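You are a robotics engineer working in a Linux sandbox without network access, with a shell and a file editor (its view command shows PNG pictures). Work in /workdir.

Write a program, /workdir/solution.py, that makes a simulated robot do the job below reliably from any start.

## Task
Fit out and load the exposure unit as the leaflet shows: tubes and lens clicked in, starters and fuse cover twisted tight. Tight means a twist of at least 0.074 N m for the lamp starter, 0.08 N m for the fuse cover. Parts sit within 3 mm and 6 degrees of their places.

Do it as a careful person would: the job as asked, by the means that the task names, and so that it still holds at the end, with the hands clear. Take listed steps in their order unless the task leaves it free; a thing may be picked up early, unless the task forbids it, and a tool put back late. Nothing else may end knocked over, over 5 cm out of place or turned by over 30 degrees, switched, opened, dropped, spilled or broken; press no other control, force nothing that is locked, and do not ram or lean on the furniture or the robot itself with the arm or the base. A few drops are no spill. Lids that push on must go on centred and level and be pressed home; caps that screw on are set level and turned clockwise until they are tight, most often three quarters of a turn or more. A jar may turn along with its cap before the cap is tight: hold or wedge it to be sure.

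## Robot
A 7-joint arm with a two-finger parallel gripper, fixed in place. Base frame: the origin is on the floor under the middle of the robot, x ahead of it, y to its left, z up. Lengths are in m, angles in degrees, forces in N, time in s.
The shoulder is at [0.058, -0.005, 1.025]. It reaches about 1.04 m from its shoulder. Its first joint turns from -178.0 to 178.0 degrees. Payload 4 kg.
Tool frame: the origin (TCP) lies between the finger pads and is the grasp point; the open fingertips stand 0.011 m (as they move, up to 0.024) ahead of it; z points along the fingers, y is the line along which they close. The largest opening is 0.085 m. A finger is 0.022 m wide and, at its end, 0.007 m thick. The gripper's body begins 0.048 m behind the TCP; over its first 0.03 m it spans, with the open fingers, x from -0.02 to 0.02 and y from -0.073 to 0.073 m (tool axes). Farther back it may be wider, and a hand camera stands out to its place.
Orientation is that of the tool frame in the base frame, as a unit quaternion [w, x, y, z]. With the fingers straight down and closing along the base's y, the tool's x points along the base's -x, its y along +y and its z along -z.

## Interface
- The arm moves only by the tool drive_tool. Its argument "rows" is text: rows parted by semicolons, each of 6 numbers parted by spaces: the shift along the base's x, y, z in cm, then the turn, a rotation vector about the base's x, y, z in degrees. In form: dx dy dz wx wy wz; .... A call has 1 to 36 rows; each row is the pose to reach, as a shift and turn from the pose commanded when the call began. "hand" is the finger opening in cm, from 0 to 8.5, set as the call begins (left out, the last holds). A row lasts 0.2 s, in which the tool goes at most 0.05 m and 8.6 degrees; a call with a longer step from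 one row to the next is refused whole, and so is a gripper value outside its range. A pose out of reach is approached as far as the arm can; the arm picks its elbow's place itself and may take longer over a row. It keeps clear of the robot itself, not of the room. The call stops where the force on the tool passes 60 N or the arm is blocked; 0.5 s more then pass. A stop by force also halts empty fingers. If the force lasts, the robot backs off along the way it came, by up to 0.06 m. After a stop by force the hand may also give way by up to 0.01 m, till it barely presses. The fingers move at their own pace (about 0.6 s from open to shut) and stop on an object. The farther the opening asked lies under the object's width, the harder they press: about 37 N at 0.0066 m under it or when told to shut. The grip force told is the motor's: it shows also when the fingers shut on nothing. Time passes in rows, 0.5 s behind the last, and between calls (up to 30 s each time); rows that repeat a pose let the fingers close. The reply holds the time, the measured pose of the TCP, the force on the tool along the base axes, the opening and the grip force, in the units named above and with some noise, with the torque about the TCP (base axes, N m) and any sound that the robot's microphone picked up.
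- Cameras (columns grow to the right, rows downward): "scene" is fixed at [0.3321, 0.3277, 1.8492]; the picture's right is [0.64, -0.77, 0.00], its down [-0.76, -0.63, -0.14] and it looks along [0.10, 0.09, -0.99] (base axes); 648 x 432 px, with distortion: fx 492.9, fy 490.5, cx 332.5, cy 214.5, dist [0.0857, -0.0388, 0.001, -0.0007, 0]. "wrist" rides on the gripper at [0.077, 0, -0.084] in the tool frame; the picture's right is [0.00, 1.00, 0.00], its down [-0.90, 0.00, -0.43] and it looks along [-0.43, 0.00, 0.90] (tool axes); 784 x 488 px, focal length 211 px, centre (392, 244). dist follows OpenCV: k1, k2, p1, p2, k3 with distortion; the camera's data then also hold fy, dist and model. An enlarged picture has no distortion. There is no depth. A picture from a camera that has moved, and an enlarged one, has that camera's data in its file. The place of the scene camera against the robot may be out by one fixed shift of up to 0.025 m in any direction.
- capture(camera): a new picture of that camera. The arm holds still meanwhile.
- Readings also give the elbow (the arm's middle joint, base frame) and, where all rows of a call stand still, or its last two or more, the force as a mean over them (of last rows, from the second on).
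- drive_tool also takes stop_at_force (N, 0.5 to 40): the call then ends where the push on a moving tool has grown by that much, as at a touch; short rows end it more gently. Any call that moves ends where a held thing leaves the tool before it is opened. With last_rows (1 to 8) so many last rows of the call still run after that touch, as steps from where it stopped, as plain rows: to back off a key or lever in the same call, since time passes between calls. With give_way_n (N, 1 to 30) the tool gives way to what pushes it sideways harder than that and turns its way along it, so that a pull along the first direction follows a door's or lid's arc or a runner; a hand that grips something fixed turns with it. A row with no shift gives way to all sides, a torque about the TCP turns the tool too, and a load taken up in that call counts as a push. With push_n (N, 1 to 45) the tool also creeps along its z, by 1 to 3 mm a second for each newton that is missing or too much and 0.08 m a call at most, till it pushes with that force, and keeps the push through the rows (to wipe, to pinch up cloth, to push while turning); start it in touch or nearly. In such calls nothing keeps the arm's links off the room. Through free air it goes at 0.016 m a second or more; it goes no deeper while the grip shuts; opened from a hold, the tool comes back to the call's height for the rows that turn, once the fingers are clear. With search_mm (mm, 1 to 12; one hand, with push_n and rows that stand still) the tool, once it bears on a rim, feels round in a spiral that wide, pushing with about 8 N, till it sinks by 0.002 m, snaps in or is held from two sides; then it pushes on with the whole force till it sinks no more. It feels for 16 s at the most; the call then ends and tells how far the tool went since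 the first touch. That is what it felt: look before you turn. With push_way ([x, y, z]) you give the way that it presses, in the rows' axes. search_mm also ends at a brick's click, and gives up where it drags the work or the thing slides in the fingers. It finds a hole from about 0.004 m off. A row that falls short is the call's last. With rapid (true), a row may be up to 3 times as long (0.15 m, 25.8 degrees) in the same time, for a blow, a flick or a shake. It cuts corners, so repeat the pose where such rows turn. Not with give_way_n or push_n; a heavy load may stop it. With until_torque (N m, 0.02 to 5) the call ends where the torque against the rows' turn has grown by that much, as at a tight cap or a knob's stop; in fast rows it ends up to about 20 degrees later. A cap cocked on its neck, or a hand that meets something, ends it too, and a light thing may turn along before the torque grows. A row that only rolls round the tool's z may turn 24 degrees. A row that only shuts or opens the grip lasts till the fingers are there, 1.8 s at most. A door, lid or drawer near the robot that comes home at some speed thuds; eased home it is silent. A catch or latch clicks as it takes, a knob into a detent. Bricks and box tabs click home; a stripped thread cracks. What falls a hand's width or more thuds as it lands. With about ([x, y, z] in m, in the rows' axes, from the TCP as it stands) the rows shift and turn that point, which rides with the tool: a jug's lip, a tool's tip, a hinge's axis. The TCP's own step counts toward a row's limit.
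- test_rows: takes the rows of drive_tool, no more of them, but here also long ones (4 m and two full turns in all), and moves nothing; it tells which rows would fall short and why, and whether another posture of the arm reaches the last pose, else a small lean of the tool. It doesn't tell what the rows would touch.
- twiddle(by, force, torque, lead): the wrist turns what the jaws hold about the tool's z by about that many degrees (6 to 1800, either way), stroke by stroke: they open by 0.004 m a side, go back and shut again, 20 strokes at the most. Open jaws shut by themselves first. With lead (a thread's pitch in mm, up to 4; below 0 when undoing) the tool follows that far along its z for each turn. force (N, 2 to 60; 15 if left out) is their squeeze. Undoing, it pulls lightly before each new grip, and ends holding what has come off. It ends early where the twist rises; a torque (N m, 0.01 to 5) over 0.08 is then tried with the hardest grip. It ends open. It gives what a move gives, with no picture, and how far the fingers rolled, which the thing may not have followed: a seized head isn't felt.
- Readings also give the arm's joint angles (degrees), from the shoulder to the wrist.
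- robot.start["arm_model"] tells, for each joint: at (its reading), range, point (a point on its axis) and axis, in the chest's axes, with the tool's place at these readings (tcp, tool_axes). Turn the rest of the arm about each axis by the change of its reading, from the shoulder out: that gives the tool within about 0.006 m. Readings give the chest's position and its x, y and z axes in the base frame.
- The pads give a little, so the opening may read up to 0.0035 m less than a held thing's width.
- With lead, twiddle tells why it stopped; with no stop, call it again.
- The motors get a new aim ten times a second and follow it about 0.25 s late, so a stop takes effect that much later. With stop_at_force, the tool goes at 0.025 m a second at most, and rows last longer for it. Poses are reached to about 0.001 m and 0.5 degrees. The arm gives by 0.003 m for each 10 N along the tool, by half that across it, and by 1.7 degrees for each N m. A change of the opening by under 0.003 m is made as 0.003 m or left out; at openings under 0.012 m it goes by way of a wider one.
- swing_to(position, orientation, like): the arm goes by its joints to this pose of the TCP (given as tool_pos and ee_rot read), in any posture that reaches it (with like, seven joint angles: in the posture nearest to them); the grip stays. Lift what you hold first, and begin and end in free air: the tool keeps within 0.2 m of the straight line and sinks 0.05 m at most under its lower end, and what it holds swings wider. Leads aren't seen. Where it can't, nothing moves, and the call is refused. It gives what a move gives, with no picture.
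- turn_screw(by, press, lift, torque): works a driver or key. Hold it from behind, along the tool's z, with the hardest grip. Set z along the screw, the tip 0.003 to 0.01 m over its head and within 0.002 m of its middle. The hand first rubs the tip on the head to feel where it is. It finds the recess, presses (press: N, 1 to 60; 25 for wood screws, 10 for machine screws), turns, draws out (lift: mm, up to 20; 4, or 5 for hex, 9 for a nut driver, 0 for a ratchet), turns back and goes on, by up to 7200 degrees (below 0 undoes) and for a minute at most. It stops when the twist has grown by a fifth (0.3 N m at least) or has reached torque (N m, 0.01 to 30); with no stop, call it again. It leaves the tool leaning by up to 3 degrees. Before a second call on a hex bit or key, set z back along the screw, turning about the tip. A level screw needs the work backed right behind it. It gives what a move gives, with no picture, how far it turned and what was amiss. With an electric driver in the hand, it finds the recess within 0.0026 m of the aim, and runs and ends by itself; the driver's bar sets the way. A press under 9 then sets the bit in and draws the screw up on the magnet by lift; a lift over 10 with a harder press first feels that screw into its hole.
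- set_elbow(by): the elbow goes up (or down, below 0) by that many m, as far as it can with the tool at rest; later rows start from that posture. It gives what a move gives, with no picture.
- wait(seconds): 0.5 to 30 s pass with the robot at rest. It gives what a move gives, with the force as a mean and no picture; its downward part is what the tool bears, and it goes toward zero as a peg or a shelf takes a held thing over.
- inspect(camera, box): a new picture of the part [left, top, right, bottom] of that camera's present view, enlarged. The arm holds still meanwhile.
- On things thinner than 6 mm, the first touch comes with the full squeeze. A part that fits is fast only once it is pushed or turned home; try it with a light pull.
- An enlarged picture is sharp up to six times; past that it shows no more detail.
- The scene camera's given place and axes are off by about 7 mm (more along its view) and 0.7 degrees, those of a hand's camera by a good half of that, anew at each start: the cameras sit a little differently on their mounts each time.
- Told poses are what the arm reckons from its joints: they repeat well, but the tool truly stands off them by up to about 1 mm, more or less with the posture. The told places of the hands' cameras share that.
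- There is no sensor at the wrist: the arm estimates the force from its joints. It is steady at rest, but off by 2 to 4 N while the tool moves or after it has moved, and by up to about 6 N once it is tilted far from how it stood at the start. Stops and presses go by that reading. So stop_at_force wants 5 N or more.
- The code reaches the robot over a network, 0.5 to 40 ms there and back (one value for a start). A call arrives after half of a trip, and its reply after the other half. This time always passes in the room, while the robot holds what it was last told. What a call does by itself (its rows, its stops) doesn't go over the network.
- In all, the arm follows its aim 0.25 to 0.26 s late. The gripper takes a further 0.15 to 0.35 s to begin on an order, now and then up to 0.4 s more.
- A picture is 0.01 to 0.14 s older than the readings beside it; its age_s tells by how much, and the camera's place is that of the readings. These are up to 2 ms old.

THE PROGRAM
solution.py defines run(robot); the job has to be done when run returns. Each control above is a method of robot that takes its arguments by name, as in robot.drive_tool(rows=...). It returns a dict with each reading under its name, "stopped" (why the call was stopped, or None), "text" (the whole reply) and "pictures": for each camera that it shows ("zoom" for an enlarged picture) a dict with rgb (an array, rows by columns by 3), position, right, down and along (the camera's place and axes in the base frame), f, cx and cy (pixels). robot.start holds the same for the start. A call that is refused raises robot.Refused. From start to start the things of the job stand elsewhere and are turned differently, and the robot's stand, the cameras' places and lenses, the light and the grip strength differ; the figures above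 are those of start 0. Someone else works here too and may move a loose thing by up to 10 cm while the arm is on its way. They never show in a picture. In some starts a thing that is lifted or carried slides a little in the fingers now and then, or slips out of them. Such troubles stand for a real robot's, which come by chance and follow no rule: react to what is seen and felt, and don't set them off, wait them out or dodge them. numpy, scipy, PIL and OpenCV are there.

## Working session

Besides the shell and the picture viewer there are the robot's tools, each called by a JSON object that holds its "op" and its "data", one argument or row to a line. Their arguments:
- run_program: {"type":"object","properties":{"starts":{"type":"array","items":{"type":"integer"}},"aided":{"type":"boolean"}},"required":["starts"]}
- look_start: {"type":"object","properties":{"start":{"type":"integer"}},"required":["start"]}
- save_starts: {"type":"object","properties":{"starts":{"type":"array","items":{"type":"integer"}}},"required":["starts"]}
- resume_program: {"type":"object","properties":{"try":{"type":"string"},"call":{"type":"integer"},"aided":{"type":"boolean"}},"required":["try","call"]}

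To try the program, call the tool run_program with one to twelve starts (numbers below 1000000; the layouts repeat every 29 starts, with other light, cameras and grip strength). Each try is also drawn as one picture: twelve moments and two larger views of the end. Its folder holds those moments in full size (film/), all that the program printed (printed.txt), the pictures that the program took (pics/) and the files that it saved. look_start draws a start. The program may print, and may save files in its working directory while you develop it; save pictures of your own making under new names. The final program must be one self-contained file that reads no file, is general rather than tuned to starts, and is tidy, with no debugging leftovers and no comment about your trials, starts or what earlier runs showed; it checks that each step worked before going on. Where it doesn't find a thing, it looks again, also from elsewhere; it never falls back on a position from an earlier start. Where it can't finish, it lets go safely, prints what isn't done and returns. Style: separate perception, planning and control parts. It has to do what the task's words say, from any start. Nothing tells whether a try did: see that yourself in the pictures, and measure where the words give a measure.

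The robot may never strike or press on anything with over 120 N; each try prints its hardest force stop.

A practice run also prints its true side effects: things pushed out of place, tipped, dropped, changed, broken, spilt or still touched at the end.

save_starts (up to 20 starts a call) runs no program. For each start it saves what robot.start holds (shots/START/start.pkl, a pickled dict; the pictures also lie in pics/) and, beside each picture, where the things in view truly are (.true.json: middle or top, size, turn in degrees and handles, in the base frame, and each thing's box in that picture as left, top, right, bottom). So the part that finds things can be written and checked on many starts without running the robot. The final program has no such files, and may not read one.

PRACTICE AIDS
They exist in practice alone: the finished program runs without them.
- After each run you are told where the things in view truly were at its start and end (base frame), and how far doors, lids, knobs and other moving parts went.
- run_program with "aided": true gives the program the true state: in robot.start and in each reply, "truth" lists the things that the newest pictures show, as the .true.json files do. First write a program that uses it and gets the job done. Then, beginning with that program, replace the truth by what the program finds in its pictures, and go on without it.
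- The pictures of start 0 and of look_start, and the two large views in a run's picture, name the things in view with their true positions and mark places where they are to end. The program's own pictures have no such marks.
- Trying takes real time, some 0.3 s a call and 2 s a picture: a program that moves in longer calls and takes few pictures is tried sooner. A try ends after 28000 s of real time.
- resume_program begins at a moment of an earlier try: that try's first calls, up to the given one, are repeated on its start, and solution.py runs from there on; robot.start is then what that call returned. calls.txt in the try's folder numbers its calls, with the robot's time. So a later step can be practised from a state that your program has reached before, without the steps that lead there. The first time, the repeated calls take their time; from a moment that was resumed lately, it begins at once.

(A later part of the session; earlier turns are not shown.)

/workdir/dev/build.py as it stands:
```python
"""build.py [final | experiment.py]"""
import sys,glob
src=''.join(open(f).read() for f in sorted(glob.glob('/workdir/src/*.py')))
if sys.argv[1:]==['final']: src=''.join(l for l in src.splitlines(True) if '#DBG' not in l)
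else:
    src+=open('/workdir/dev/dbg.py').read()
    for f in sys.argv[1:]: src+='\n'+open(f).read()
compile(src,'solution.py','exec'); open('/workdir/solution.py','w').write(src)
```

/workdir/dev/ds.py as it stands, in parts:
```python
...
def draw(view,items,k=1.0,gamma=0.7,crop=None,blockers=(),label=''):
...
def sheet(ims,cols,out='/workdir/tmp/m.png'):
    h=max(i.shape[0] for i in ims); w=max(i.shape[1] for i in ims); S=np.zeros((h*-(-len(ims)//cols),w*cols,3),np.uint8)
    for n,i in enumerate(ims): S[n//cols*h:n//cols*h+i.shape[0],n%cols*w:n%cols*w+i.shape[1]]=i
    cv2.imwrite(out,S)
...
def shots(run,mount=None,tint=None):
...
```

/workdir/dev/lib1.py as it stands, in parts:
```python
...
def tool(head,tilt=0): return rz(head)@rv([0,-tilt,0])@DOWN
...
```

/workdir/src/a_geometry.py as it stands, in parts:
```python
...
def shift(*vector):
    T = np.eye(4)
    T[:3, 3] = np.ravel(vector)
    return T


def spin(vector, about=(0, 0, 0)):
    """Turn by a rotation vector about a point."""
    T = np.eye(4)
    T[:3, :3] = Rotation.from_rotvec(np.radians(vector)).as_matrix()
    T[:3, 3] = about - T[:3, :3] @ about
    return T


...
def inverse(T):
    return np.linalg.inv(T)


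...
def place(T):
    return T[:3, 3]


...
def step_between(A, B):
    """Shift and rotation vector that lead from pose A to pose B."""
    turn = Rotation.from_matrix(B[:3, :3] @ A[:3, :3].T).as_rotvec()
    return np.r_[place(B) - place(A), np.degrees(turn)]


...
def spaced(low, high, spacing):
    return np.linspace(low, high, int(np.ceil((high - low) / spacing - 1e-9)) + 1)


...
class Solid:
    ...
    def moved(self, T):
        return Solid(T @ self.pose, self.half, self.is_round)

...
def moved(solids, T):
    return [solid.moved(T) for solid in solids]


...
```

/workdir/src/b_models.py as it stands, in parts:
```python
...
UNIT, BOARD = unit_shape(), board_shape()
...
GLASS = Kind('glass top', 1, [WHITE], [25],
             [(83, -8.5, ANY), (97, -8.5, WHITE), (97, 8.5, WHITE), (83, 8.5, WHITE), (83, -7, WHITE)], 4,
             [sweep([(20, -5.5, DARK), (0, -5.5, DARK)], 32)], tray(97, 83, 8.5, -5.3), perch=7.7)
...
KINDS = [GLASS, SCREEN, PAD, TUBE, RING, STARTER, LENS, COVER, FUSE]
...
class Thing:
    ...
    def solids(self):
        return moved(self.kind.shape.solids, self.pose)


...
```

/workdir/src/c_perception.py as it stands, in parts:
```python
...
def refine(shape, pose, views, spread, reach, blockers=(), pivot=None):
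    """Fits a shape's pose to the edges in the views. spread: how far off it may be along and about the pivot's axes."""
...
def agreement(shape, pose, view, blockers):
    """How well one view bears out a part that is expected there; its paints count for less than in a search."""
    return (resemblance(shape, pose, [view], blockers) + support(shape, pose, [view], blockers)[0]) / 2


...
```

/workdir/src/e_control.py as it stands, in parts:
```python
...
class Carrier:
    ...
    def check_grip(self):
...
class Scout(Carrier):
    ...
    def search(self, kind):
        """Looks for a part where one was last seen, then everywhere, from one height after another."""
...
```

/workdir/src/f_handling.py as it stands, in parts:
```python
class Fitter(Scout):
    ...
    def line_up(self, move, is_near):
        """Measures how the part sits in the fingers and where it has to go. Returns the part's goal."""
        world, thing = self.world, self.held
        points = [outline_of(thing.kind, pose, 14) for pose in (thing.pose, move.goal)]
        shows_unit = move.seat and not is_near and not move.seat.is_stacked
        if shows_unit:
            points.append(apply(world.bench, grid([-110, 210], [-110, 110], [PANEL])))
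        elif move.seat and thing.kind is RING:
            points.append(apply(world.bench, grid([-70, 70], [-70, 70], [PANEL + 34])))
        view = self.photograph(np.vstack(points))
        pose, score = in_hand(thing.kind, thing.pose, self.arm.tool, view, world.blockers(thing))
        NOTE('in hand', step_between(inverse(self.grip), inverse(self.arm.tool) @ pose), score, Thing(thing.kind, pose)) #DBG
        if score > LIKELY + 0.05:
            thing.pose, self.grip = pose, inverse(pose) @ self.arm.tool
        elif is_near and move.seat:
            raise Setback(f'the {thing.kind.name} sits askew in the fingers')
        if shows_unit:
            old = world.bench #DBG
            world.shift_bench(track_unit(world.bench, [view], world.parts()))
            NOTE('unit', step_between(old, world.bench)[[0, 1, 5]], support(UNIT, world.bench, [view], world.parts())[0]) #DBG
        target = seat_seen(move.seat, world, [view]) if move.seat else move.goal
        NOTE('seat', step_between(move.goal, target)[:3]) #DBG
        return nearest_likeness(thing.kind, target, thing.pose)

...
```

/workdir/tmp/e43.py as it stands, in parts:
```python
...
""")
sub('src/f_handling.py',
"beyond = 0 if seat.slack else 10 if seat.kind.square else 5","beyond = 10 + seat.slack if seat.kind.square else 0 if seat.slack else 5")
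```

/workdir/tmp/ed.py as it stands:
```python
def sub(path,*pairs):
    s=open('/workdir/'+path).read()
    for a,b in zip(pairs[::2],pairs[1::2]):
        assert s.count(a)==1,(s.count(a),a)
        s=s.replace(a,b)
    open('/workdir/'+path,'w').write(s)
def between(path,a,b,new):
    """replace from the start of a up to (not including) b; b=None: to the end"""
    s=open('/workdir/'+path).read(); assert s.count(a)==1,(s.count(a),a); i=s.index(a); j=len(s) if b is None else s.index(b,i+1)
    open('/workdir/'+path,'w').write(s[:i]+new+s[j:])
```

```bash
cd /workdir; grep -E "PROBE|looked into" runs/029_start116/log.txt | cut -c1-150; grep -A22 "move glass" runs/029_start116/log.txt | grep -v " pic " | cut -c1-170
```

```text
* [2] PROBE full lamp tube
* [2] looked into <tube [  1.1 -20.4  26.6] ax [1. 0. 0.] s0.92 err [1.3 0.6 0.2] true tilt 112 yaw -180> 0.95 True
* [2] PROBE full lamp starter
* [2] looked into <starter [131.2  25.1  65. ] ax [ 0. -0.  1.] s0.85 err [ 0.3 -0.3 -0.4] true tilt 0 yaw -84> 0.93 True
* [2] PROBE full pilot lens
* [2] looked into <lens [185.6 -74.4  58.8] ax [-0. -0.  1.] s0.76 err [0.1 0.2 0.4] true tilt 0 yaw -110> 0.99 True
* [2] PROBE full fuse cover
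* [3] looked into <cover [136.5 -49.7  78. ] ax [-0.  0.  1.] s0.82 err [ 0.8 -0.2 -0.4] true tilt 0 yaw 150> 0.86 True
* [3] PROBE empty glass top
* [3] looked into <top [ 1.7 -0.3 57.6] ax 0.4/-0.2 s0.27 err [256.1 -10.5  41.1] true tilt 0 yaw 0> 0.28 True
* [7] PROBE full glass top
* [7] looked into <top [ 0.4  0.5 56.1] ax 0.2/0.1 s0.94 err [ 0.   0.1 -0.4] true tilt 0 yaw 0> 0.97 True
* [7] PROBE empty coated screen
* [7] looked into <screen [-0.4 -0.4 64.3] ax 2.3/-0.2 s0.10 err [-335.   -32.6   50.9] true tilt 0 yaw 0> 0.11 False
* [9] PROBE full coated screen
* [9] looked into <screen [ 0.6  0.1 63.9] ax 0.3/-0.3 s0.89 err [ 0.2 -0.1 -0.6] true tilt 0 yaw 0> 0.97 True
* [9] PROBE empty pressure pad
* [10] looked into <pad [-3.1 -3.3 90.2] ax 4.5/-0.9 s0.14 err [-490.5  151.7   52.9] true tilt 0 yaw -156> 0.17 False
* [12] PROBE full pressure pad
* [12] looked into <pad [ 0.5  0.2 91.1] ax 0.9/0.3 s0.86 err [ 0.5  0.7 -0.4] true tilt 0 yaw -90> 0.95 True
* [12] PROBE empty ring weight
* [12] looked into <weight [ 0.6  0.4 78.3] ax [-0.01 -0.08  1.  ] s0.02 err [260.4 142.2  69.8] true tilt 0 yaw 80> 0.02 False
* [14] PROBE full ring weight
* [14] looked into <weight [ 0.7 -0.2 90.8] ax [ 0. -0.  1.] s0.81 err [0.8 0.5 0.3] true tilt 0 yaw -165> 0.98 True
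* [14] PROBE empty ring weight
* [14] looked into <weight [ 0.8 -0.1 90.6] ax [0.   0.01 1.  ] s0.93 err [0.9 0.6 0.1] true tilt 0 yaw -165> 0.98 False
* [16] PROBE full ring weight
* [16] looked into <weight [  1.    0.  106.1] ax [-0.02  0.01  1.  ] s0.75 err [ 1.1  0.6 -0.4] true tilt 0 yaw -44> 0.95 True
* [6] move glass top cost 1.1 tilt 15->15 goal [-0. -0. 56.] seat grip [  5.4 -90.   23.1] q7 77->99
      #43 t975 [-236.8  -80.1   82.2] F [ 0.9 -3.  -0.8] T [0.31, 0.2, -0.06] w38.0 g0 [ 54  66 -28  42  12  69  66]
* [6] stand-off [ 0.1  -0.46 -0.01 -0.15 -0.23  0.01] 0.82
      #45 t976 [-239.2  -79.8   74.7] F [ 0.7 -1.9 -0.3] T [0.21, 0.23, 0.02] w38.0 g0 [ 54  66 -28  42  12  68  66]
      #46 t979 [-249.2  -80.    38.6] F [ 0.5 -2.4 -0.5] T [0.2, 0.11, -0.13] w38.0 g0 [ 55  69 -28  43  12  65  66]
      #47 t980 [-249.2  -79.8   38.9] F [ 0.7 -2.5  0.3] T [0.15, 0.05, -0.01] w13.9 g29 [ 55  69 -28  43  12  65  66]
      #48 t984 [  4.3 -91.5 125. ] F [-0.8 -1.6 -5.1] T [-0.01, 0.24, -0.04] w13.9 g30 [ 29  57 -31  56  10  71  84]
      #49 t985 [  5.2 -90.1 124.2] F [-0.3 -1.6 -5.8] T [-0.09, 0.28, 0.0] w13.9 g30 [ 29  57 -31  55  10  72  84]
* [6] in hand [ 0.31 -0.16  3.96  0.17 -0.51  0.65] 0.72 <top [-1.4 -0.2 97.9] ax 0.5/-0.4 s1.00 err [ 0.2  0.1 -2.5] true tilt 1 yaw 0>
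* [6] seat [0. 0. 0.]
      #51 t987 [  7.8 -89.8 102.7] F [ 0.6 -1.9 -5.1] T [0.0, 0.4, 0.02] w13.9 g29 [ 29  58 -31  56  11  69  85]
* [7] in hand [-0.1  -0.12  0.69  0.44 -0.04  0.04] 0.79 <top [ 0.7  0.  75.8] ax 0.6/-0.2 s1.00 err [ 0.3 -0.3 -2.7] true tilt 2 yaw 0>
* [7] seat [0. 0. 0.]
      #53 t988 [  7.7 -90.   92.7] F [ 1.3 -1.9 -3.7] T [0.0, 0.6, 0.09] w13.9 g29 [ 29  59 -31  57  11  67  85]
      #54 t991 [  6.6 -89.8  81. ] F [-1.  -0.5 -2.7] T [0.02, 0.42, 0.03] w13.9 g29 [ 28  60 -31  59  11  65  85] stopped in row 14: the force on the tool changed by as 
      #55 t993 [  6.6 -89.9  80.9] F [-1.9 -0.9 -1.5] T [-0.14, 0.51, -0.09] w13.9 g29 [ 28  60 -31  59  11  65  85] stopped in row 5: the force on the tool changed by as
* [7] felt -5.55 [-0.45  0.62 -5.54  0.04  0.22 -0.15]
      #56 t994 [  8.  -89.   80.9] F [ 0.2 -2.  -1.4] T [0.21, 0.18, -0.14] w23.5 g0 [ 28  60 -31  58  11  66  86]
      #57 t996 [ 21.  -89.  123.9] F [-0.7 -0.8 -0.9] T [-0.13, 0.1, -0.05] w23.5 g0 [ 28  57 -32  55  10  71  86]
```

```bash
cd /workdir/dev; export OMP_NUM_THREADS=1 OPENBLAS_NUM_THREADS=1; cat > t22.py <<'E'
from ds import *
K={k.name:k for k in KINDS}
V=shots('029_start116'); calls=[e['call'] for e in V.log]; ims=[]
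for c in (50,52):
    v=V[calls.index(c)]; e=v.e
    if c==50: grip=e['grip']
    T=e['tool']@inverse(grip); tool=e['tool']
    bl=moved(UNIT.solids+BOARD.solids[:2],e['bench'])+[s for n,P,f,h in e['things'] if n!='glass top' for s in moved(K[n].shape.solids,P)]
    t=[t for t in e['truth'] if t['name']=='glass top'][0]; print(t)
    pads=tool@shift(15*Z)
    for play in (0.1,0.3,0.6,1,2):
        steps=np.array([step_between(T,spin(tool[:3,0]*s,place(pads))@T) for s in spaced(-5,5,.5)])
        tw=min(np.degrees(2/GLASS.shape.radius),3)
        F=refine(GLASS.shape,search(GLASS.shape,T,[v],steps,1.5,bl),[v],(play,min(play,.7),play,tw/2,2*tw,tw),2.5,bl,pads)
        print(play,agreement(GLASS.shape,F,v,bl).round(2),step_between(inverse(grip),inverse(tool)@F),(place(F)-np.array(t['centre'])*1000).round(1))
        if play in (0.1,2): ims.append(draw(v,[(GLASS.shape,F)],1,0.8,blockers=bl,label=str(play)))
sheet(ims,2)
E
python t22.py
```

```text
Traceback (most recent call last):
  File "/workdir/dev/t22.py", line 3, in <module>
    V=shots('029_start116'); calls=[e['call'] for e in V.log]; ims=[]
  File "/workdir/dev/ds.py", line 72, in shots
    d=glob.glob('/workdir/runs/'+run)[0]; L=pickle.load(open(d+'/shots.pkl','rb')); fs=sorted(glob.glob(d+'/pics/*_zoom.png'),key=lambda f:(int(os.path.basename(f).split('_')[0]),f)); assert len(L)==len(fs),(len(L),len(fs))
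                                                                                                                                                                                               ^^^^^^^^^^^^^^^
AssertionError: (89, 90)
```

```bash
cd /workdir/dev; export OMP_NUM_THREADS=1 OPENBLAS_NUM_THREADS=1; sed -i 's/; assert len(L)==len(fs),(len(L),len(fs))/; fs=fs[len(fs)-len(L):]/' ds.py; python t22.py
```

```text
{'name': 'glass top', 'centre': [0.534, 0.55, 0.852], 'size': [0.194, 0.194, 0.017], 'yaw': -45.0, 'tilt': 1, 'foot_top_z': [0.841, 0.863]}
0.1 0.8 [-0.49 -0.26  2.1   1.34  0.07  0.35] [ 1.1 -1.1 -1. ]
0.3 0.81 [-0.36 -0.32  2.09  1.33  0.02  0.41] [ 1.  -1.  -0.9]
0.6 0.82 [-0.27 -0.26  2.24  1.27 -0.06  0.49] [ 0.9 -0.9 -1. ]
1 0.82 [-0.19 -0.24  2.41  1.18 -0.14  0.51] [ 0.9 -0.8 -1.2]
2 0.81 [-0.09 -0.21  2.63  1.06 -0.24  0.54] [ 0.8 -0.7 -1.4]
{'name': 'glass top', 'centre': [0.536, 0.549, 0.83], 'size': [0.194, 0.194, 0.017], 'yaw': -45.0, 'tilt': 2, 'foot_top_z': [0.818, 0.842]}
0.1 0.77 [-0.61 -0.43  2.75  1.75  0.09  0.41] [ 0.8 -1.5 -1.1]
0.3 0.77 [-0.56 -0.65  2.69  1.7   0.05  0.47] [ 0.6 -1.6 -1. ]
0.6 0.78 [-0.51 -0.69  2.76  1.64  0.02  0.48] [ 0.5 -1.6 -1.1]
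1 0.78 [-0.45 -0.66  2.97  1.52 -0.03  0.5 ] [ 0.5 -1.5 -1.3]
2 0.79 [-0.38 -0.62  3.13  1.43 -0.08  0.51] [ 0.4 -1.4 -1.4]
```

```bash
cd /workdir/tmp; cat > e44.py <<'E'
from ed import *
sub('src/f_handling.py',
'''Returns the part's goal."""
        world, thing = self.world, self.held
''','''Returns the part's goal."""
        self.check_grip()
        world, thing = self.world, self.held
''')
E
python e44.py; cd ..; python dev/build.py
```

```text
(no output)
```

{"op": "run_program", "data": {
  "starts": [120,123,124,125,126,127,130,132,134,135,145,158]
}}

```text
start 120: the program ran to its end; ended at 1055 s after 603 calls; force stops 0; side effects: none; picture: runs/030_start120/film.png
truly, at the start (base frame, m): ring weight middle [0.185, 0.522, 0.76], turned -137.0 degrees; ring weight middle [0.121, 0.564, 0.76], turned 32.0 degrees; cartridge fuse middle [0.317, 0.433, 0.771], turned -36.0 degrees; glass top middle [0.328, 0.632, 0.768], turned -45.0 degrees; coated screen middle [0.757, 0.227, 0.765], turned -45.0 degrees; pressure pad middle [0.743, -0.038, 0.788], turned -161.0 degrees; lamp tube middle [0.376, 0.369, 0.764], turned -45.0 degrees; lamp tube middle [0.496, 0.249, 0.764], turned -45.0 degrees; lamp tube middle [0.343, 0.336, 0.764], turned -45.0 degrees; lamp tube middle [0.463, 0.215, 0.764], turned -45.0 degrees; lamp starter middle [0.592, 0.062, 0.762], turned 108.0 degrees; lamp starter middle [0.543, 0.158, 0.762], turned -6.0 degrees; lamp starter middle [0.834, 0.131, 0.763], turned -54.0 degrees; lamp starter middle [0.566, 0.09, 0.763], turned -51.0 degrees; fuse cover middle [0.264, 0.427, 0.767], turned -45.0 degrees; pilot lens middle [0.116, 0.71, 0.75], turned 46.0 degrees
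truly, at the end (base frame, m): ring weight middle [0.5, 0.444, 0.858], turned 150.0 degrees; ring weight middle [0.498, 0.444, 0.842], turned 17.0 degrees; glass top middle [0.499, 0.444, 0.808], turned -45.0 degrees; coated screen middle [0.499, 0.443, 0.816], turned 45.0 degrees; pressure pad middle [0.499, 0.443, 0.843], turned -136.0 degrees; lamp starter middle [0.679, 0.367, 0.817], turned -170.0 degrees; lamp starter middle [0.644, 0.332, 0.817], turned 147.0 degrees; lamp starter middle [0.644, 0.403, 0.817], turned -152.0 degrees; lamp starter middle [0.608, 0.368, 0.817], turned -27.0 degrees; fuse cover middle [0.559, 0.311, 0.83], turned 45.0 degrees; pilot lens middle [0.575, 0.259, 0.81], turned 117.0 degrees; lamp case middle [0.534, 0.407, 0.788], turned -45.0 degrees; lamp board middle [0.503, 0.375, 0.753], turned -45.0 degrees
fitted 16 calls 604 pics 180 cpu 58 |

start 123: the program ran to its end; ended at 929 s after 547 calls; force stops 0; side effects: none; picture: runs/030_start123/film.png
truly, at the start (base frame, m): ring weight middle [0.16, 0.492, 0.76], turned -45.0 degrees; ring weight middle [0.08, 0.561, 0.76], turned -101.0 degrees; cartridge fuse middle [0.309, 0.252, 0.759], turned -147.0 degrees; glass top middle [0.293, 0.597, 0.768], turned -45.0 degrees; coated screen middle [0.722, 0.192, 0.765], turned -45.0 degrees; pressure pad middle [0.749, -0.013, 0.789], turned 44.0 degrees; lamp tube middle [0.341, 0.333, 0.764], turned -45.0 degrees; lamp tube middle [0.461, 0.213, 0.764], turned -45.0 degrees; lamp tube middle [0.307, 0.3, 0.764], turned -45.0 degrees; lamp tube middle [0.428, 0.18, 0.764], turned -45.0 degrees; lamp starter middle [0.638, 0.041, 0.763], turned 94.0 degrees; lamp starter middle [0.655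, 0.094, 0.763], turned -16.0 degrees; lamp starter middle [0.609, 0.153, 0.763], turned 107.0 degrees; lamp starter middle [0.508, 0.05, 0.757], turned -113.0 degrees; fuse cover middle [0.199, 0.392, 0.767], turned -45.0 degrees; pilot lens middle [0.235, 0.441, 0.762], turned 30.0 degrees
truly, at the end (base frame, m): ring weight middle [0.464, 0.409, 0.858], turned -28.0 degrees; ring weight middle [0.464, 0.409, 0.842], turned -149.0 degrees; glass top middle [0.464, 0.409, 0.808], turned -45.0 degrees; coated screen middle [0.464, 0.409, 0.816], turned 45.0 degrees; pressure pad middle [0.464, 0.408, 0.843], turned 135.0 degrees; lamp starter middle [0.644, 0.332, 0.817], turned 41.0 degrees; lamp starter middle [0.574, 0.332, 0.817], turned -20.0 degrees; lamp starter middle [0.609, 0.368, 0.817], turned 78.0 degrees; lamp starter middle [0.609, 0.297, 0.817], turned -123.0 degrees; fuse cover middle [0.524, 0.276, 0.83], turned -30.0 degrees; pilot lens middle [0.541, 0.224, 0.81], turned -19.0 degrees; lamp case middle [0.5, 0.371, 0.788], turned -45.0 degrees; lamp board middle [0.467, 0.34, 0.753], turned -45.0 degrees
fitted 16 calls 548 pics 163 cpu 57 |

start 124: the program ran to its end; ended at 1290 s after 756 calls; force stops 0; side effects: none; picture: runs/030_start124/film.png
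truly, at the start (base frame, m): ring weight middle [0.108, 0.386, 0.758], turned 170.0 degrees; ring weight middle [0.051, 0.577, 0.756], turned -110.0 degrees; cartridge fuse middle [0.155, 0.32, 0.745], turned -46.0 degrees; glass top middle [0.257, 0.561, 0.768], turned -45.0 degrees; coated screen middle [0.765, 0.18, 0.765], turned 119.0 degrees; pressure pad middle [0.642, -0.04, 0.789], turned 136.0 degrees; lamp tube middle [0.305, 0.298, 0.764], turned -45.0 degrees; lamp tube middle [0.425, 0.178, 0.764], turned -45.0 degrees; lamp tube middle [0.272, 0.265, 0.764], turned -45.0 degrees; lamp tube middle [0.392, 0.145, 0.764], turned -45.0 degrees; lamp starter middle [0.542, 0.118, 0.763], turned 56.0 degrees; lamp starter middle [0.544, -0.014, 0.763], turned 30.0 degrees; lamp starter middle [0.566, 0.083, 0.763], turned 48.0 degrees; lamp starter middle [0.483, -0.011, 0.75], turned -153.0 degrees; fuse cover middle [0.085, 0.62, 0.754], turned -129.0 degrees; pilot lens middle [0.195, 0.419, 0.762], turned 116.0 degrees
truly, at the end (base frame, m): ring weight middle [0.429, 0.373, 0.858], turned -84.0 degrees; ring weight middle [0.428, 0.373, 0.842], turned 83.0 degrees; glass top middle [0.428, 0.373, 0.808], turned -45.0 degrees; coated screen middle [0.428, 0.373, 0.816], turned -45.0 degrees; pressure pad middle [0.428, 0.373, 0.843], turned 135.0 degrees; lamp starter middle [0.609, 0.297, 0.817], turned 56.0 degrees; lamp starter middle [0.573, 0.262, 0.817], turned 4.0 degrees; lamp starter middle [0.538, 0.297, 0.817], turned -47.0 degrees; lamp starter middle [0.573, 0.333, 0.817], turned 18.0 degrees; fuse cover middle [0.488, 0.241, 0.83], turned -105.0 degrees; pilot lens middle [0.505, 0.189, 0.81], turned -135.0 degrees; lamp case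 middle [0.464, 0.336, 0.788], turned -45.0 degrees; lamp board middle [0.432, 0.305, 0.753], turned -45.0 degrees
fitted 16 calls 757 pics 226 cpu 72 |

start 125: the program ran to its end; ended at 1020 s after 594 calls; force stops 0; side effects: none; picture: runs/030_start125/film.png
truly, at the start (base frame, m): ring weight middle [0.357, 0.158, 0.76], turned 0.0 degrees; ring weight middle [0.525, 0.304, 0.76], turned 2.0 degrees; cartridge fuse middle [0.415, 0.146, 0.771], turned -99.0 degrees; glass top middle [0.579, 0.165, 0.768], turned -90.0 degrees; coated screen middle [0.596, -0.425, 0.765], turned -90.0 degrees; pressure pad middle [0.405, -0.548, 0.789], turned -112.0 degrees; lamp tube middle [0.427, -0.055, 0.764], turned -90.0 degrees; lamp tube middle [0.427, -0.225, 0.764], turned -90.0 degrees; lamp tube middle [0.38, -0.055, 0.764], turned -90.0 degrees; lamp tube middle [0.38, -0.225, 0.764], turned -90.0 degrees; lamp starter middle [0.464, -0.325, 0.763], turned 17.0 degrees; lamp starter middle [0.328, -0.403, 0.75], turned 172.0 degrees; lamp starter middle [0.38, -0.355, 0.763], turned 140.0 degrees; lamp starter middle [0.545, -0.56, 0.763], turned -52.0 degrees; fuse cover middle [0.434, 0.247, 0.767], turned -120.0 degrees; pilot lens middle [0.441, 0.098, 0.762], turned -42.0 degrees
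truly, at the end (base frame, m): ring weight middle [0.567, -0.089, 0.858], turned -151.0 degrees; ring weight middle [0.567, -0.089, 0.842], turned -133.0 degrees; glass top middle [0.566, -0.088, 0.808], turned -90.0 degrees; coated screen middle [0.566, -0.089, 0.816], turned -180.0 degrees; pressure pad middle [0.566, -0.088, 0.843], turned -90.0 degrees; lamp starter middle [0.641, -0.27, 0.817], turned -102.0 degrees; lamp starter middle [0.591, -0.27, 0.817], turned 17.0 degrees; lamp starter middle [0.641, -0.22, 0.817], turned -73.0 degrees; lamp starter middle [0.591, -0.22, 0.817], turned -48.0 degrees; fuse cover middle [0.516, -0.225, 0.83], turned -78.0 degrees; pilot lens middle [0.491, -0.274, 0.81], turned -64.0 degrees; lamp case middle [0.566, -0.14, 0.788], turned -90.0 degrees; lamp board middle [0.521, -0.14, 0.753], turned -90.0 degrees; exposure leaflet middle [0.84, -0.201, 0.873], turned -99.0 degrees
fitted 16 calls 595 pics 177 cpu 53 |

start 126: the program ran to its end; ended at 1052 s after 620 calls; force stops 0; side effects: none; picture: runs/030_start126/film.png
truly, at the start (base frame, m): ring weight middle [0.195, 0.386, 0.76], turned -45.0 degrees; ring weight middle [0.12, 0.413, 0.76], turned -40.0 degrees; cartridge fuse middle [0.305, 0.326, 0.771], turned -45.0 degrees; glass top middle [0.328, 0.491, 0.768], turned -45.0 degrees; coated screen middle [0.757, 0.086, 0.765], turned -45.0 degrees; pressure pad middle [0.742, -0.153, 0.789], turned -119.0 degrees; lamp tube middle [0.376, 0.227, 0.764], turned -45.0 degrees; lamp tube middle [0.496, 0.107, 0.764], turned -45.0 degrees; lamp tube middle [0.343, 0.194, 0.764], turned -45.0 degrees; lamp tube middle [0.463, 0.074, 0.764], turned -45.0 degrees; lamp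 starter middle [0.619, 0.063, 0.763], turned -34.0 degrees; lamp starter middle [0.632, -0.033, 0.763], turned 60.0 degrees; lamp starter middle [0.533, 0.001, 0.763], turned 43.0 degrees; lamp starter middle [0.566, -0.043, 0.763], turned 83.0 degrees; fuse cover middle [0.164, 0.46, 0.767], turned 155.0 degrees; pilot lens middle [0.24, 0.342, 0.762], turned -45.0 degrees
truly, at the end (base frame, m): ring weight middle [0.499, 0.3, 0.858], turned -30.0 degrees; ring weight middle [0.499, 0.302, 0.842], turned 150.0 degrees; glass top middle [0.499, 0.303, 0.808], turned -45.0 degrees; coated screen middle [0.501, 0.3, 0.816], turned 45.0 degrees; pressure pad middle [0.499, 0.301, 0.843], turned -136.0 degrees; lamp starter middle [0.644, 0.192, 0.817], turned -71.0 degrees; lamp starter middle [0.68, 0.227, 0.817], turned -161.0 degrees; lamp starter middle [0.644, 0.263, 0.817], turned 106.0 degrees; lamp starter middle [0.609, 0.227, 0.817], turned -77.0 degrees; fuse cover middle [0.559, 0.171, 0.83], turned -92.0 degrees; pilot lens middle [0.576, 0.118, 0.81], turned -152.0 degrees; lamp case middle [0.535, 0.266, 0.788], turned -45.0 degrees; lamp board middle [0.503, 0.234, 0.753], turned -45.0 degrees; exposure leaflet middle [0.748, 0.419, 0.873], turned -43.0 degrees
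fitted 16 calls 621 pics 186 cpu 60 |

start 127: the program ran to its end; ended at 1294 s after 748 calls; force stops 0; side effects: none; picture: runs/030_start127/film.png
truly, at the start (base frame, m): ring weight middle [0.195, 0.457, 0.76], turned -45.0 degrees; ring weight middle [0.144, 0.538, 0.76], turned 70.0 degrees; cartridge fuse middle [0.223, 0.492, 0.771], turned 18.0 degrees; glass top middle [0.328, 0.561, 0.768], turned -45.0 degrees; coated screen middle [0.757, 0.156, 0.765], turned -45.0 degrees; pressure pad middle [0.697, -0.027, 0.789], turned -45.0 degrees; lamp tube middle [0.376, 0.298, 0.764], turned -45.0 degrees; lamp tube middle [0.496, 0.178, 0.764], turned -45.0 degrees; lamp tube middle [0.286, 0.274, 0.748], turned -45.0 degrees; lamp tube middle [0.417, 0.159, 0.76], turned 141.0 degrees; lamp starter middle [0.595, 0.107, 0.769], turned -45.0 degrees; lamp starter middle [0.619, 0.012, 0.763], turned 44.0 degrees; lamp starter middle [0.648, 0.11, 0.763], turned 132.0 degrees; lamp starter middle [0.817, 0.026, 0.763], turned -100.0 degrees; fuse cover middle [0.209, 0.335, 0.753], turned -48.0 degrees; pilot lens middle [0.35, 0.274, 0.762], turned -164.0 degrees
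truly, at the end (base frame, m): ring weight middle [0.499, 0.374, 0.842], turned -91.0 degrees; ring weight middle [0.498, 0.374, 0.858], turned 159.0 degrees; glass top middle [0.499, 0.373, 0.808], turned -45.0 degrees; coated screen middle [0.498, 0.373, 0.816], turned -135.0 degrees; pressure pad middle [0.499, 0.374, 0.843], turned 45.0 degrees; lamp starter middle [0.68, 0.298, 0.817], turned -9.0 degrees; lamp starter middle [0.645, 0.333, 0.817], turned -96.0 degrees; lamp starter middle [0.61, 0.298, 0.817], turned -174.0 degrees; lamp starter middle [0.645, 0.262, 0.817], turned -155.0 degrees; fuse cover middle [0.56, 0.241, 0.83], turned 95.0 degrees; pilot lens middle [0.577, 0.189, 0.81], turned 110.0 degrees; lamp case middle [0.535, 0.337, 0.788], turned -45.0 degrees; lamp board middle [0.503, 0.305, 0.753], turned -45.0 degrees; exposure leaflet middle [0.733, 0.52, 0.873], turned -51.0 degrees
fitted 16 calls 749 pics 221 cpu 77 |

start 130: the program ran to its end; ended at 1161 s after 663 calls; force stops 0; side effects: none; picture: runs/030_start130/film.png
truly, at the start (base frame, m): ring weight middle [0.089, 0.492, 0.76], turned -45.0 degrees; ring weight middle [0.025, 0.604, 0.76], turned -159.0 degrees; cartridge fuse middle [0.3, 0.495, 0.771], turned 68.0 degrees; glass top middle [0.222, 0.597, 0.768], turned -45.0 degrees; coated screen middle [0.651, 0.192, 0.765], turned -45.0 degrees; pressure pad middle [0.591, 0.008, 0.789], turned -45.0 degrees; lamp tube middle [0.27, 0.333, 0.764], turned -45.0 degrees; lamp tube middle [0.39, 0.213, 0.764], turned -45.0 degrees; lamp tube middle [0.237, 0.3, 0.764], turned -45.0 degrees; lamp tube middle [0.357, 0.18, 0.764], turned -45.0 degrees; lamp starter middle [0.457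, 0.085, 0.763], turned 23.0 degrees; lamp starter middle [0.472, 0.145, 0.763], turned 20.0 degrees; lamp starter middle [0.552, 0.134, 0.763], turned 53.0 degrees; lamp starter middle [0.491, 0.047, 0.763], turned -31.0 degrees; fuse cover middle [0.103, 0.413, 0.767], turned -3.0 degrees; pilot lens middle [0.164, 0.431, 0.762], turned 100.0 degrees
truly, at the end (base frame, m): ring weight middle [0.394, 0.409, 0.858], turned -121.0 degrees; ring weight middle [0.394, 0.41, 0.842], turned -129.0 degrees; glass top middle [0.392, 0.409, 0.808], turned -45.0 degrees; coated screen middle [0.394, 0.409, 0.816], turned 45.0 degrees; pressure pad middle [0.393, 0.409, 0.843], turned -46.0 degrees; lamp starter middle [0.538, 0.297, 0.817], turned -170.0 degrees; lamp starter middle [0.503, 0.333, 0.817], turned 86.0 degrees; lamp starter middle [0.574, 0.333, 0.817], turned -58.0 degrees; lamp starter middle [0.538, 0.368, 0.817], turned -113.0 degrees; fuse cover middle [0.453, 0.276, 0.83], turned -32.0 degrees; pilot lens middle [0.47, 0.224, 0.81], turned 60.0 degrees; lamp case middle [0.429, 0.372, 0.788], turned -45.0 degrees; lamp board middle [0.397, 0.34, 0.753], turned -45.0 degrees; exposure leaflet middle [0.589, 0.574, 0.873], turned -40.0 degrees
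fitted 16 calls 664 pics 198 cpu 67 | #337 the lamp starter has moved

start 132: the program ran to its end; ended at 947 s after 565 calls; force stops 0; side effects: none; picture: runs/030_start132/film.png
truly, at the start (base frame, m): ring weight middle [0.104, 0.517, 0.76], turned 66.0 degrees; ring weight middle [0.035, 0.566, 0.76], turned 0.0 degrees; cartridge fuse middle [0.113, 0.686, 0.771], turned -114.0 degrees; glass top middle [0.257, 0.632, 0.768], turned -45.0 degrees; coated screen middle [0.687, 0.227, 0.765], turned -45.0 degrees; pressure pad middle [0.696, -0.019, 0.787], turned 168.0 degrees; lamp tube middle [0.305, 0.369, 0.764], turned -45.0 degrees; lamp tube middle [0.425, 0.249, 0.764], turned -45.0 degrees; lamp tube middle [0.272, 0.336, 0.764], turned -45.0 degrees; lamp tube middle [0.392, 0.215, 0.764], turned -45.0 degrees; lamp starter middle [0.503, 0.149, 0.763], turned 49.0 degrees; lamp starter middle [0.561, 0.14, 0.769], turned -45.0 degrees; lamp starter middle [0.515, 0.106, 0.763], turned 8.0 degrees; lamp starter middle [0.424, 0.115, 0.75], turned -136.0 degrees; fuse cover middle [0.194, 0.427, 0.767], turned -45.0 degrees; pilot lens middle [0.146, 0.472, 0.762], turned 125.0 degrees
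truly, at the end (base frame, m): ring weight middle [0.429, 0.445, 0.858], turned -24.0 degrees; ring weight middle [0.428, 0.446, 0.842], turned -60.0 degrees; glass top middle [0.428, 0.444, 0.808], turned -45.0 degrees; coated screen middle [0.428, 0.445, 0.816], turned 45.0 degrees; pressure pad middle [0.428, 0.445, 0.843], turned -136.0 degrees; lamp starter middle [0.538, 0.369, 0.817], turned 130.0 degrees; lamp starter middle [0.609, 0.369, 0.817], turned -20.0 degrees; lamp starter middle [0.574, 0.333, 0.817], turned 6.0 degrees; lamp starter middle [0.574, 0.404, 0.817], turned -12.0 degrees; fuse cover middle [0.489, 0.312, 0.83], turned 45.0 degrees; pilot lens middle [0.506, 0.26, 0.81], turned 87.0 degrees; lamp case middle [0.464, 0.408, 0.788], turned -45.0 degrees; lamp board middle [0.432, 0.376, 0.753], turned -45.0 degrees; exposure leaflet middle [0.721, 0.527, 0.873], turned -38.0 degrees
fitted 16 calls 566 pics 172 cpu 58 | #155 the lamp starter has moved

start 134: the program ran to its end; ended at 1115 s after 646 calls; force stops 0; side effects: none; picture: runs/030_start134/film.png
truly, at the start (base frame, m): ring weight middle [0.253, 0.451, 0.76], turned -159.0 degrees; ring weight middle [0.17, 0.534, 0.76], turned -107.0 degrees; cartridge fuse middle [0.25, 0.615, 0.771], turned 82.0 degrees; glass top middle [0.399, 0.561, 0.768], turned -45.0 degrees; coated screen middle [0.807, 0.163, 0.765], turned -142.0 degrees; pressure pad middle [0.797, -0.094, 0.789], turned -38.0 degrees; lamp tube middle [0.447, 0.298, 0.764], turned -45.0 degrees; lamp tube middle [0.567, 0.178, 0.764], turned -45.0 degrees; lamp tube middle [0.413, 0.265, 0.764], turned -45.0 degrees; lamp tube middle [0.534, 0.145, 0.764], turned -45.0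 degrees; lamp starter middle [0.597, 0.055, 0.762], turned 130.0 degrees; lamp starter middle [0.73, 0.079, 0.762], turned 45.0 degrees; lamp starter middle [0.628, 0.084, 0.763], turned 19.0 degrees; lamp starter middle [0.682, 0.097, 0.763], turned 103.0 degrees; fuse cover middle [0.327, 0.32, 0.767], turned -35.0 degrees; pilot lens middle [0.335, 0.453, 0.762], turned 148.0 degrees
truly, at the end (base frame, m): ring weight middle [0.57, 0.372, 0.858], turned 94.0 degrees; ring weight middle [0.57, 0.373, 0.842], turned -166.0 degrees; glass top middle [0.569, 0.373, 0.808], turned -45.0 degrees; coated screen middle [0.57, 0.372, 0.816], turned -45.0 degrees; pressure pad middle [0.57, 0.373, 0.843], turned 45.0 degrees; lamp starter middle [0.68, 0.297, 0.817], turned -46.0 degrees; lamp starter middle [0.715, 0.262, 0.817], turned 133.0 degrees; lamp starter middle [0.715, 0.333, 0.817], turned -61.0 degrees; lamp starter middle [0.751, 0.297, 0.817], turned -176.0 degrees; fuse cover middle [0.63, 0.241, 0.83], turned -44.0 degrees; lamp case middle [0.606, 0.336, 0.788], turned -45.0 degrees; lamp board middle [0.574, 0.305, 0.753], turned -45.0 degrees; exposure leaflet middle [0.833, 0.474, 0.873], turned -51.0 degrees
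fitted 16 calls 647 pics 192 cpu 61 |

start 135: the program ran to its end; ended at 748 s after 436 calls; force stops 0; side effects: none; picture: runs/030_start135/film.png
truly, at the start (base frame, m): ring weight middle [-0.016, 0.65, 0.756], turned 16.0 degrees; ring weight middle [0.074, 0.732, 0.758], turned -84.0 degrees; cartridge fuse middle [0.092, 0.525, 0.745], turned -38.0 degrees; glass top middle [0.257, 0.703, 0.768], turned -45.0 degrees; coated screen middle [0.687, 0.298, 0.765], turned -45.0 degrees; pressure pad middle [0.641, 0.081, 0.789], turned -94.0 degrees; lamp tube middle [0.305, 0.44, 0.764], turned -45.0 degrees; lamp tube middle [0.425, 0.319, 0.764], turned -45.0 degrees; lamp tube middle [0.272, 0.406, 0.764], turned -45.0 degrees; lamp tube middle [0.392, 0.286, 0.764], turned -45.0 degrees; lamp starter middle [0.574, 0.176, 0.762], turned 39.0 degrees; lamp starter middle [0.559, 0.268, 0.762], turned 58.0 degrees; lamp starter middle [0.477, 0.15, 0.757], turned -95.0 degrees; lamp starter middle [0.496, 0.241, 0.763], turned -45.0 degrees; fuse cover middle [0.18, 0.484, 0.767], turned 140.0 degrees; pilot lens middle [0.221, 0.561, 0.762], turned -22.0 degrees
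truly, at the end (base frame, m): ring weight middle [-0.017, 0.65, 0.756], turned 15.0 degrees; ring weight middle [0.073, 0.733, 0.758], turned -85.0 degrees; cartridge fuse middle [0.092, 0.525, 0.745], turned -38.0 degrees; glass top middle [0.258, 0.703, 0.768], turned -45.0 degrees; coated screen middle [0.687, 0.298, 0.765], turned -45.0 degrees; pressure pad middle [0.641, 0.081, 0.789], turned -94.0 degrees; lamp tube middle [0.305, 0.439, 0.764], turned -45.0 degrees; lamp tube middle [0.425, 0.319, 0.764], turned -45.0 degrees; lamp tube middle [0.446, 0.529, 0.784], turned 138.0 degrees; lamp tube middle [0.392, 0.286, 0.764], turned -45.0 degrees; lamp starter middle [0.574, 0.176, 0.763], turned 39.0 degrees; lamp starter middle [0.559, 0.268, 0.763], turned 58.0 degrees; lamp starter middle [0.476, 0.149, 0.757], turned -95.0 degrees; lamp starter middle [0.496, 0.241, 0.763], turned -45.0 degrees; fuse cover middle [0.18, 0.484, 0.767], turned 140.0 degrees; pilot lens middle [0.221, 0.561, 0.762], turned -22.0 degrees
Stopped: the lamp tube does not go in. Not fitted: lamp tube, lamp tube, lamp tube, lamp tube, lamp starter, lamp starter, lamp starter, lamp starter, fuse, pilot lens, fuse cover, glass top, coated screen, pressure pad, ring weight, ring weight
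fitted 0 calls 437 pics 161 cpu 91 | #53 the lamp tube has moved; #140 there is no way to take the lamp tube; #161 the lamp tube has moved; #227 the lamp tube sits askew in the fingers; #255 the lamp tube has moved; #309 there is no way to take the lamp tube; #330 the lamp tube has moved; #392 there is no way to take the lamp tube; #430 the lamp tube does not go in

start 145: the program ran to its end; ended at 1067 s after 638 calls; force stops 0; side effects: none; picture: runs/030_start145/film.png
truly, at the start (base frame, m): ring weight middle [0.252, 0.635, 0.76], turned 35.0 degrees; ring weight middle [0.154, 0.679, 0.76], turned -150.0 degrees; cartridge fuse middle [0.251, 0.527, 0.759], turned 53.0 degrees; glass top middle [0.363, 0.738, 0.768], turned -45.0 degrees; coated screen middle [0.793, 0.333, 0.765], turned -45.0 degrees; pressure pad middle [0.767, 0.093, 0.789], turned 159.0 degrees; lamp tube middle [0.411, 0.475, 0.764], turned -45.0 degrees; lamp tube middle [0.531, 0.355, 0.764], turned -45.0 degrees; lamp tube middle [0.378, 0.442, 0.764], turned -45.0 degrees; lamp tube middle [0.448, 0.287, 0.748], turned -49.0 degrees; lamp starter middle [0.615, 0.278, 0.762], turned 21.0 degrees; lamp starter middle [0.744, 0.236, 0.763], turned -11.0 degrees; lamp starter middle [0.69, 0.275, 0.763], turned 11.0 degrees; lamp starter middle [0.605, 0.144, 0.757], turned -136.0 degrees; fuse cover middle [0.224, 0.572, 0.767], turned 50.0 degrees; pilot lens middle [0.317, 0.603, 0.762], turned 173.0 degrees
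truly, at the end (base frame, m): ring weight middle [0.534, 0.551, 0.842], turned 52.0 degrees; ring weight middle [0.534, 0.552, 0.858], turned -150.0 degrees; glass top middle [0.534, 0.55, 0.808], turned -45.0 degrees; coated screen middle [0.534, 0.551, 0.816], turned 44.0 degrees; pressure pad middle [0.534, 0.551, 0.843], turned -135.0 degrees; lamp starter middle [0.644, 0.474, 0.817], turned -93.0 degrees; lamp starter middle [0.715, 0.474, 0.817], turned 166.0 degrees; lamp starter middle [0.68, 0.439, 0.817], turned 177.0 degrees; lamp starter middle [0.68, 0.51, 0.817], turned 122.0 degrees; fuse cover middle [0.595, 0.418, 0.83], turned 105.0 degrees; pilot lens middle [0.612, 0.366, 0.81], turned 127.0 degrees; lamp case middle [0.57, 0.513, 0.788], turned -45.0 degrees; lamp board middle [0.538, 0.482, 0.753], turned -45.0 degrees; exposure leaflet middle [0.739, 0.683, 0.873], turned -45.0 degrees
fitted 16 calls 639 pics 187 cpu 57 | #314 the fingers did not close on the lamp starter

start 158: the program ran to its end; ended at 1135 s after 656 calls; force stops 0; side effects: none; picture: runs/030_start158/film.png
truly, at the start (base frame, m): ring weight middle [0.301, 0.447, 0.76], turned 19.0 degrees; ring weight middle [0.228, 0.583, 0.76], turned -170.0 degrees; cartridge fuse middle [0.376, 0.448, 0.771], turned -82.0 degrees; glass top middle [0.434, 0.597, 0.768], turned -45.0 degrees; coated screen middle [0.907, 0.183, 0.765], turned -138.0 degrees; pressure pad middle [0.769, -0.006, 0.789], turned 134.0 degrees; lamp tube middle [0.482, 0.333, 0.764], turned -45.0 degrees; lamp tube middle [0.602, 0.213, 0.764], turned -45.0 degrees; lamp tube middle [0.449, 0.3, 0.764], turned -45.0 degrees; lamp tube middle [0.569, 0.18,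 0.764], turned -45.0 degrees; lamp starter middle [0.778, 0.231, 0.762], turned 52.0 degrees; lamp starter middle [0.617, 0.048, 0.751], turned 4.0 degrees; lamp starter middle [0.704, 0.178, 0.763], turned 68.0 degrees; lamp starter middle [0.769, 0.142, 0.763], turned 33.0 degrees; fuse cover middle [0.389, 0.379, 0.767], turned -152.0 degrees; pilot lens middle [0.197, 0.527, 0.762], turned 130.0 degrees
truly, at the end (base frame, m): ring weight middle [0.605, 0.409, 0.842], turned 20.0 degrees; ring weight middle [0.605, 0.41, 0.858], turned 112.0 degrees; glass top middle [0.605, 0.409, 0.808], turned -45.0 degrees; coated screen middle [0.606, 0.41, 0.816], turned -45.0 degrees; pressure pad middle [0.604, 0.409, 0.843], turned 135.0 degrees; lamp starter middle [0.75, 0.297, 0.817], turned -46.0 degrees; lamp starter middle [0.715, 0.333, 0.817], turned 29.0 degrees; lamp starter middle [0.786, 0.333, 0.817], turned 169.0 degrees; lamp starter middle [0.75, 0.368, 0.817], turned -96.0 degrees; fuse cover middle [0.665, 0.277, 0.83], turned -76.0 degrees; pilot lens middle [0.682, 0.224, 0.81], turned 6.0 degrees; lamp case middle [0.641, 0.372, 0.788], turned -45.0 degrees; lamp board middle [0.609, 0.34, 0.753], turned -45.0 degrees
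fitted 16 calls 657 pics 186 cpu 61 |
```

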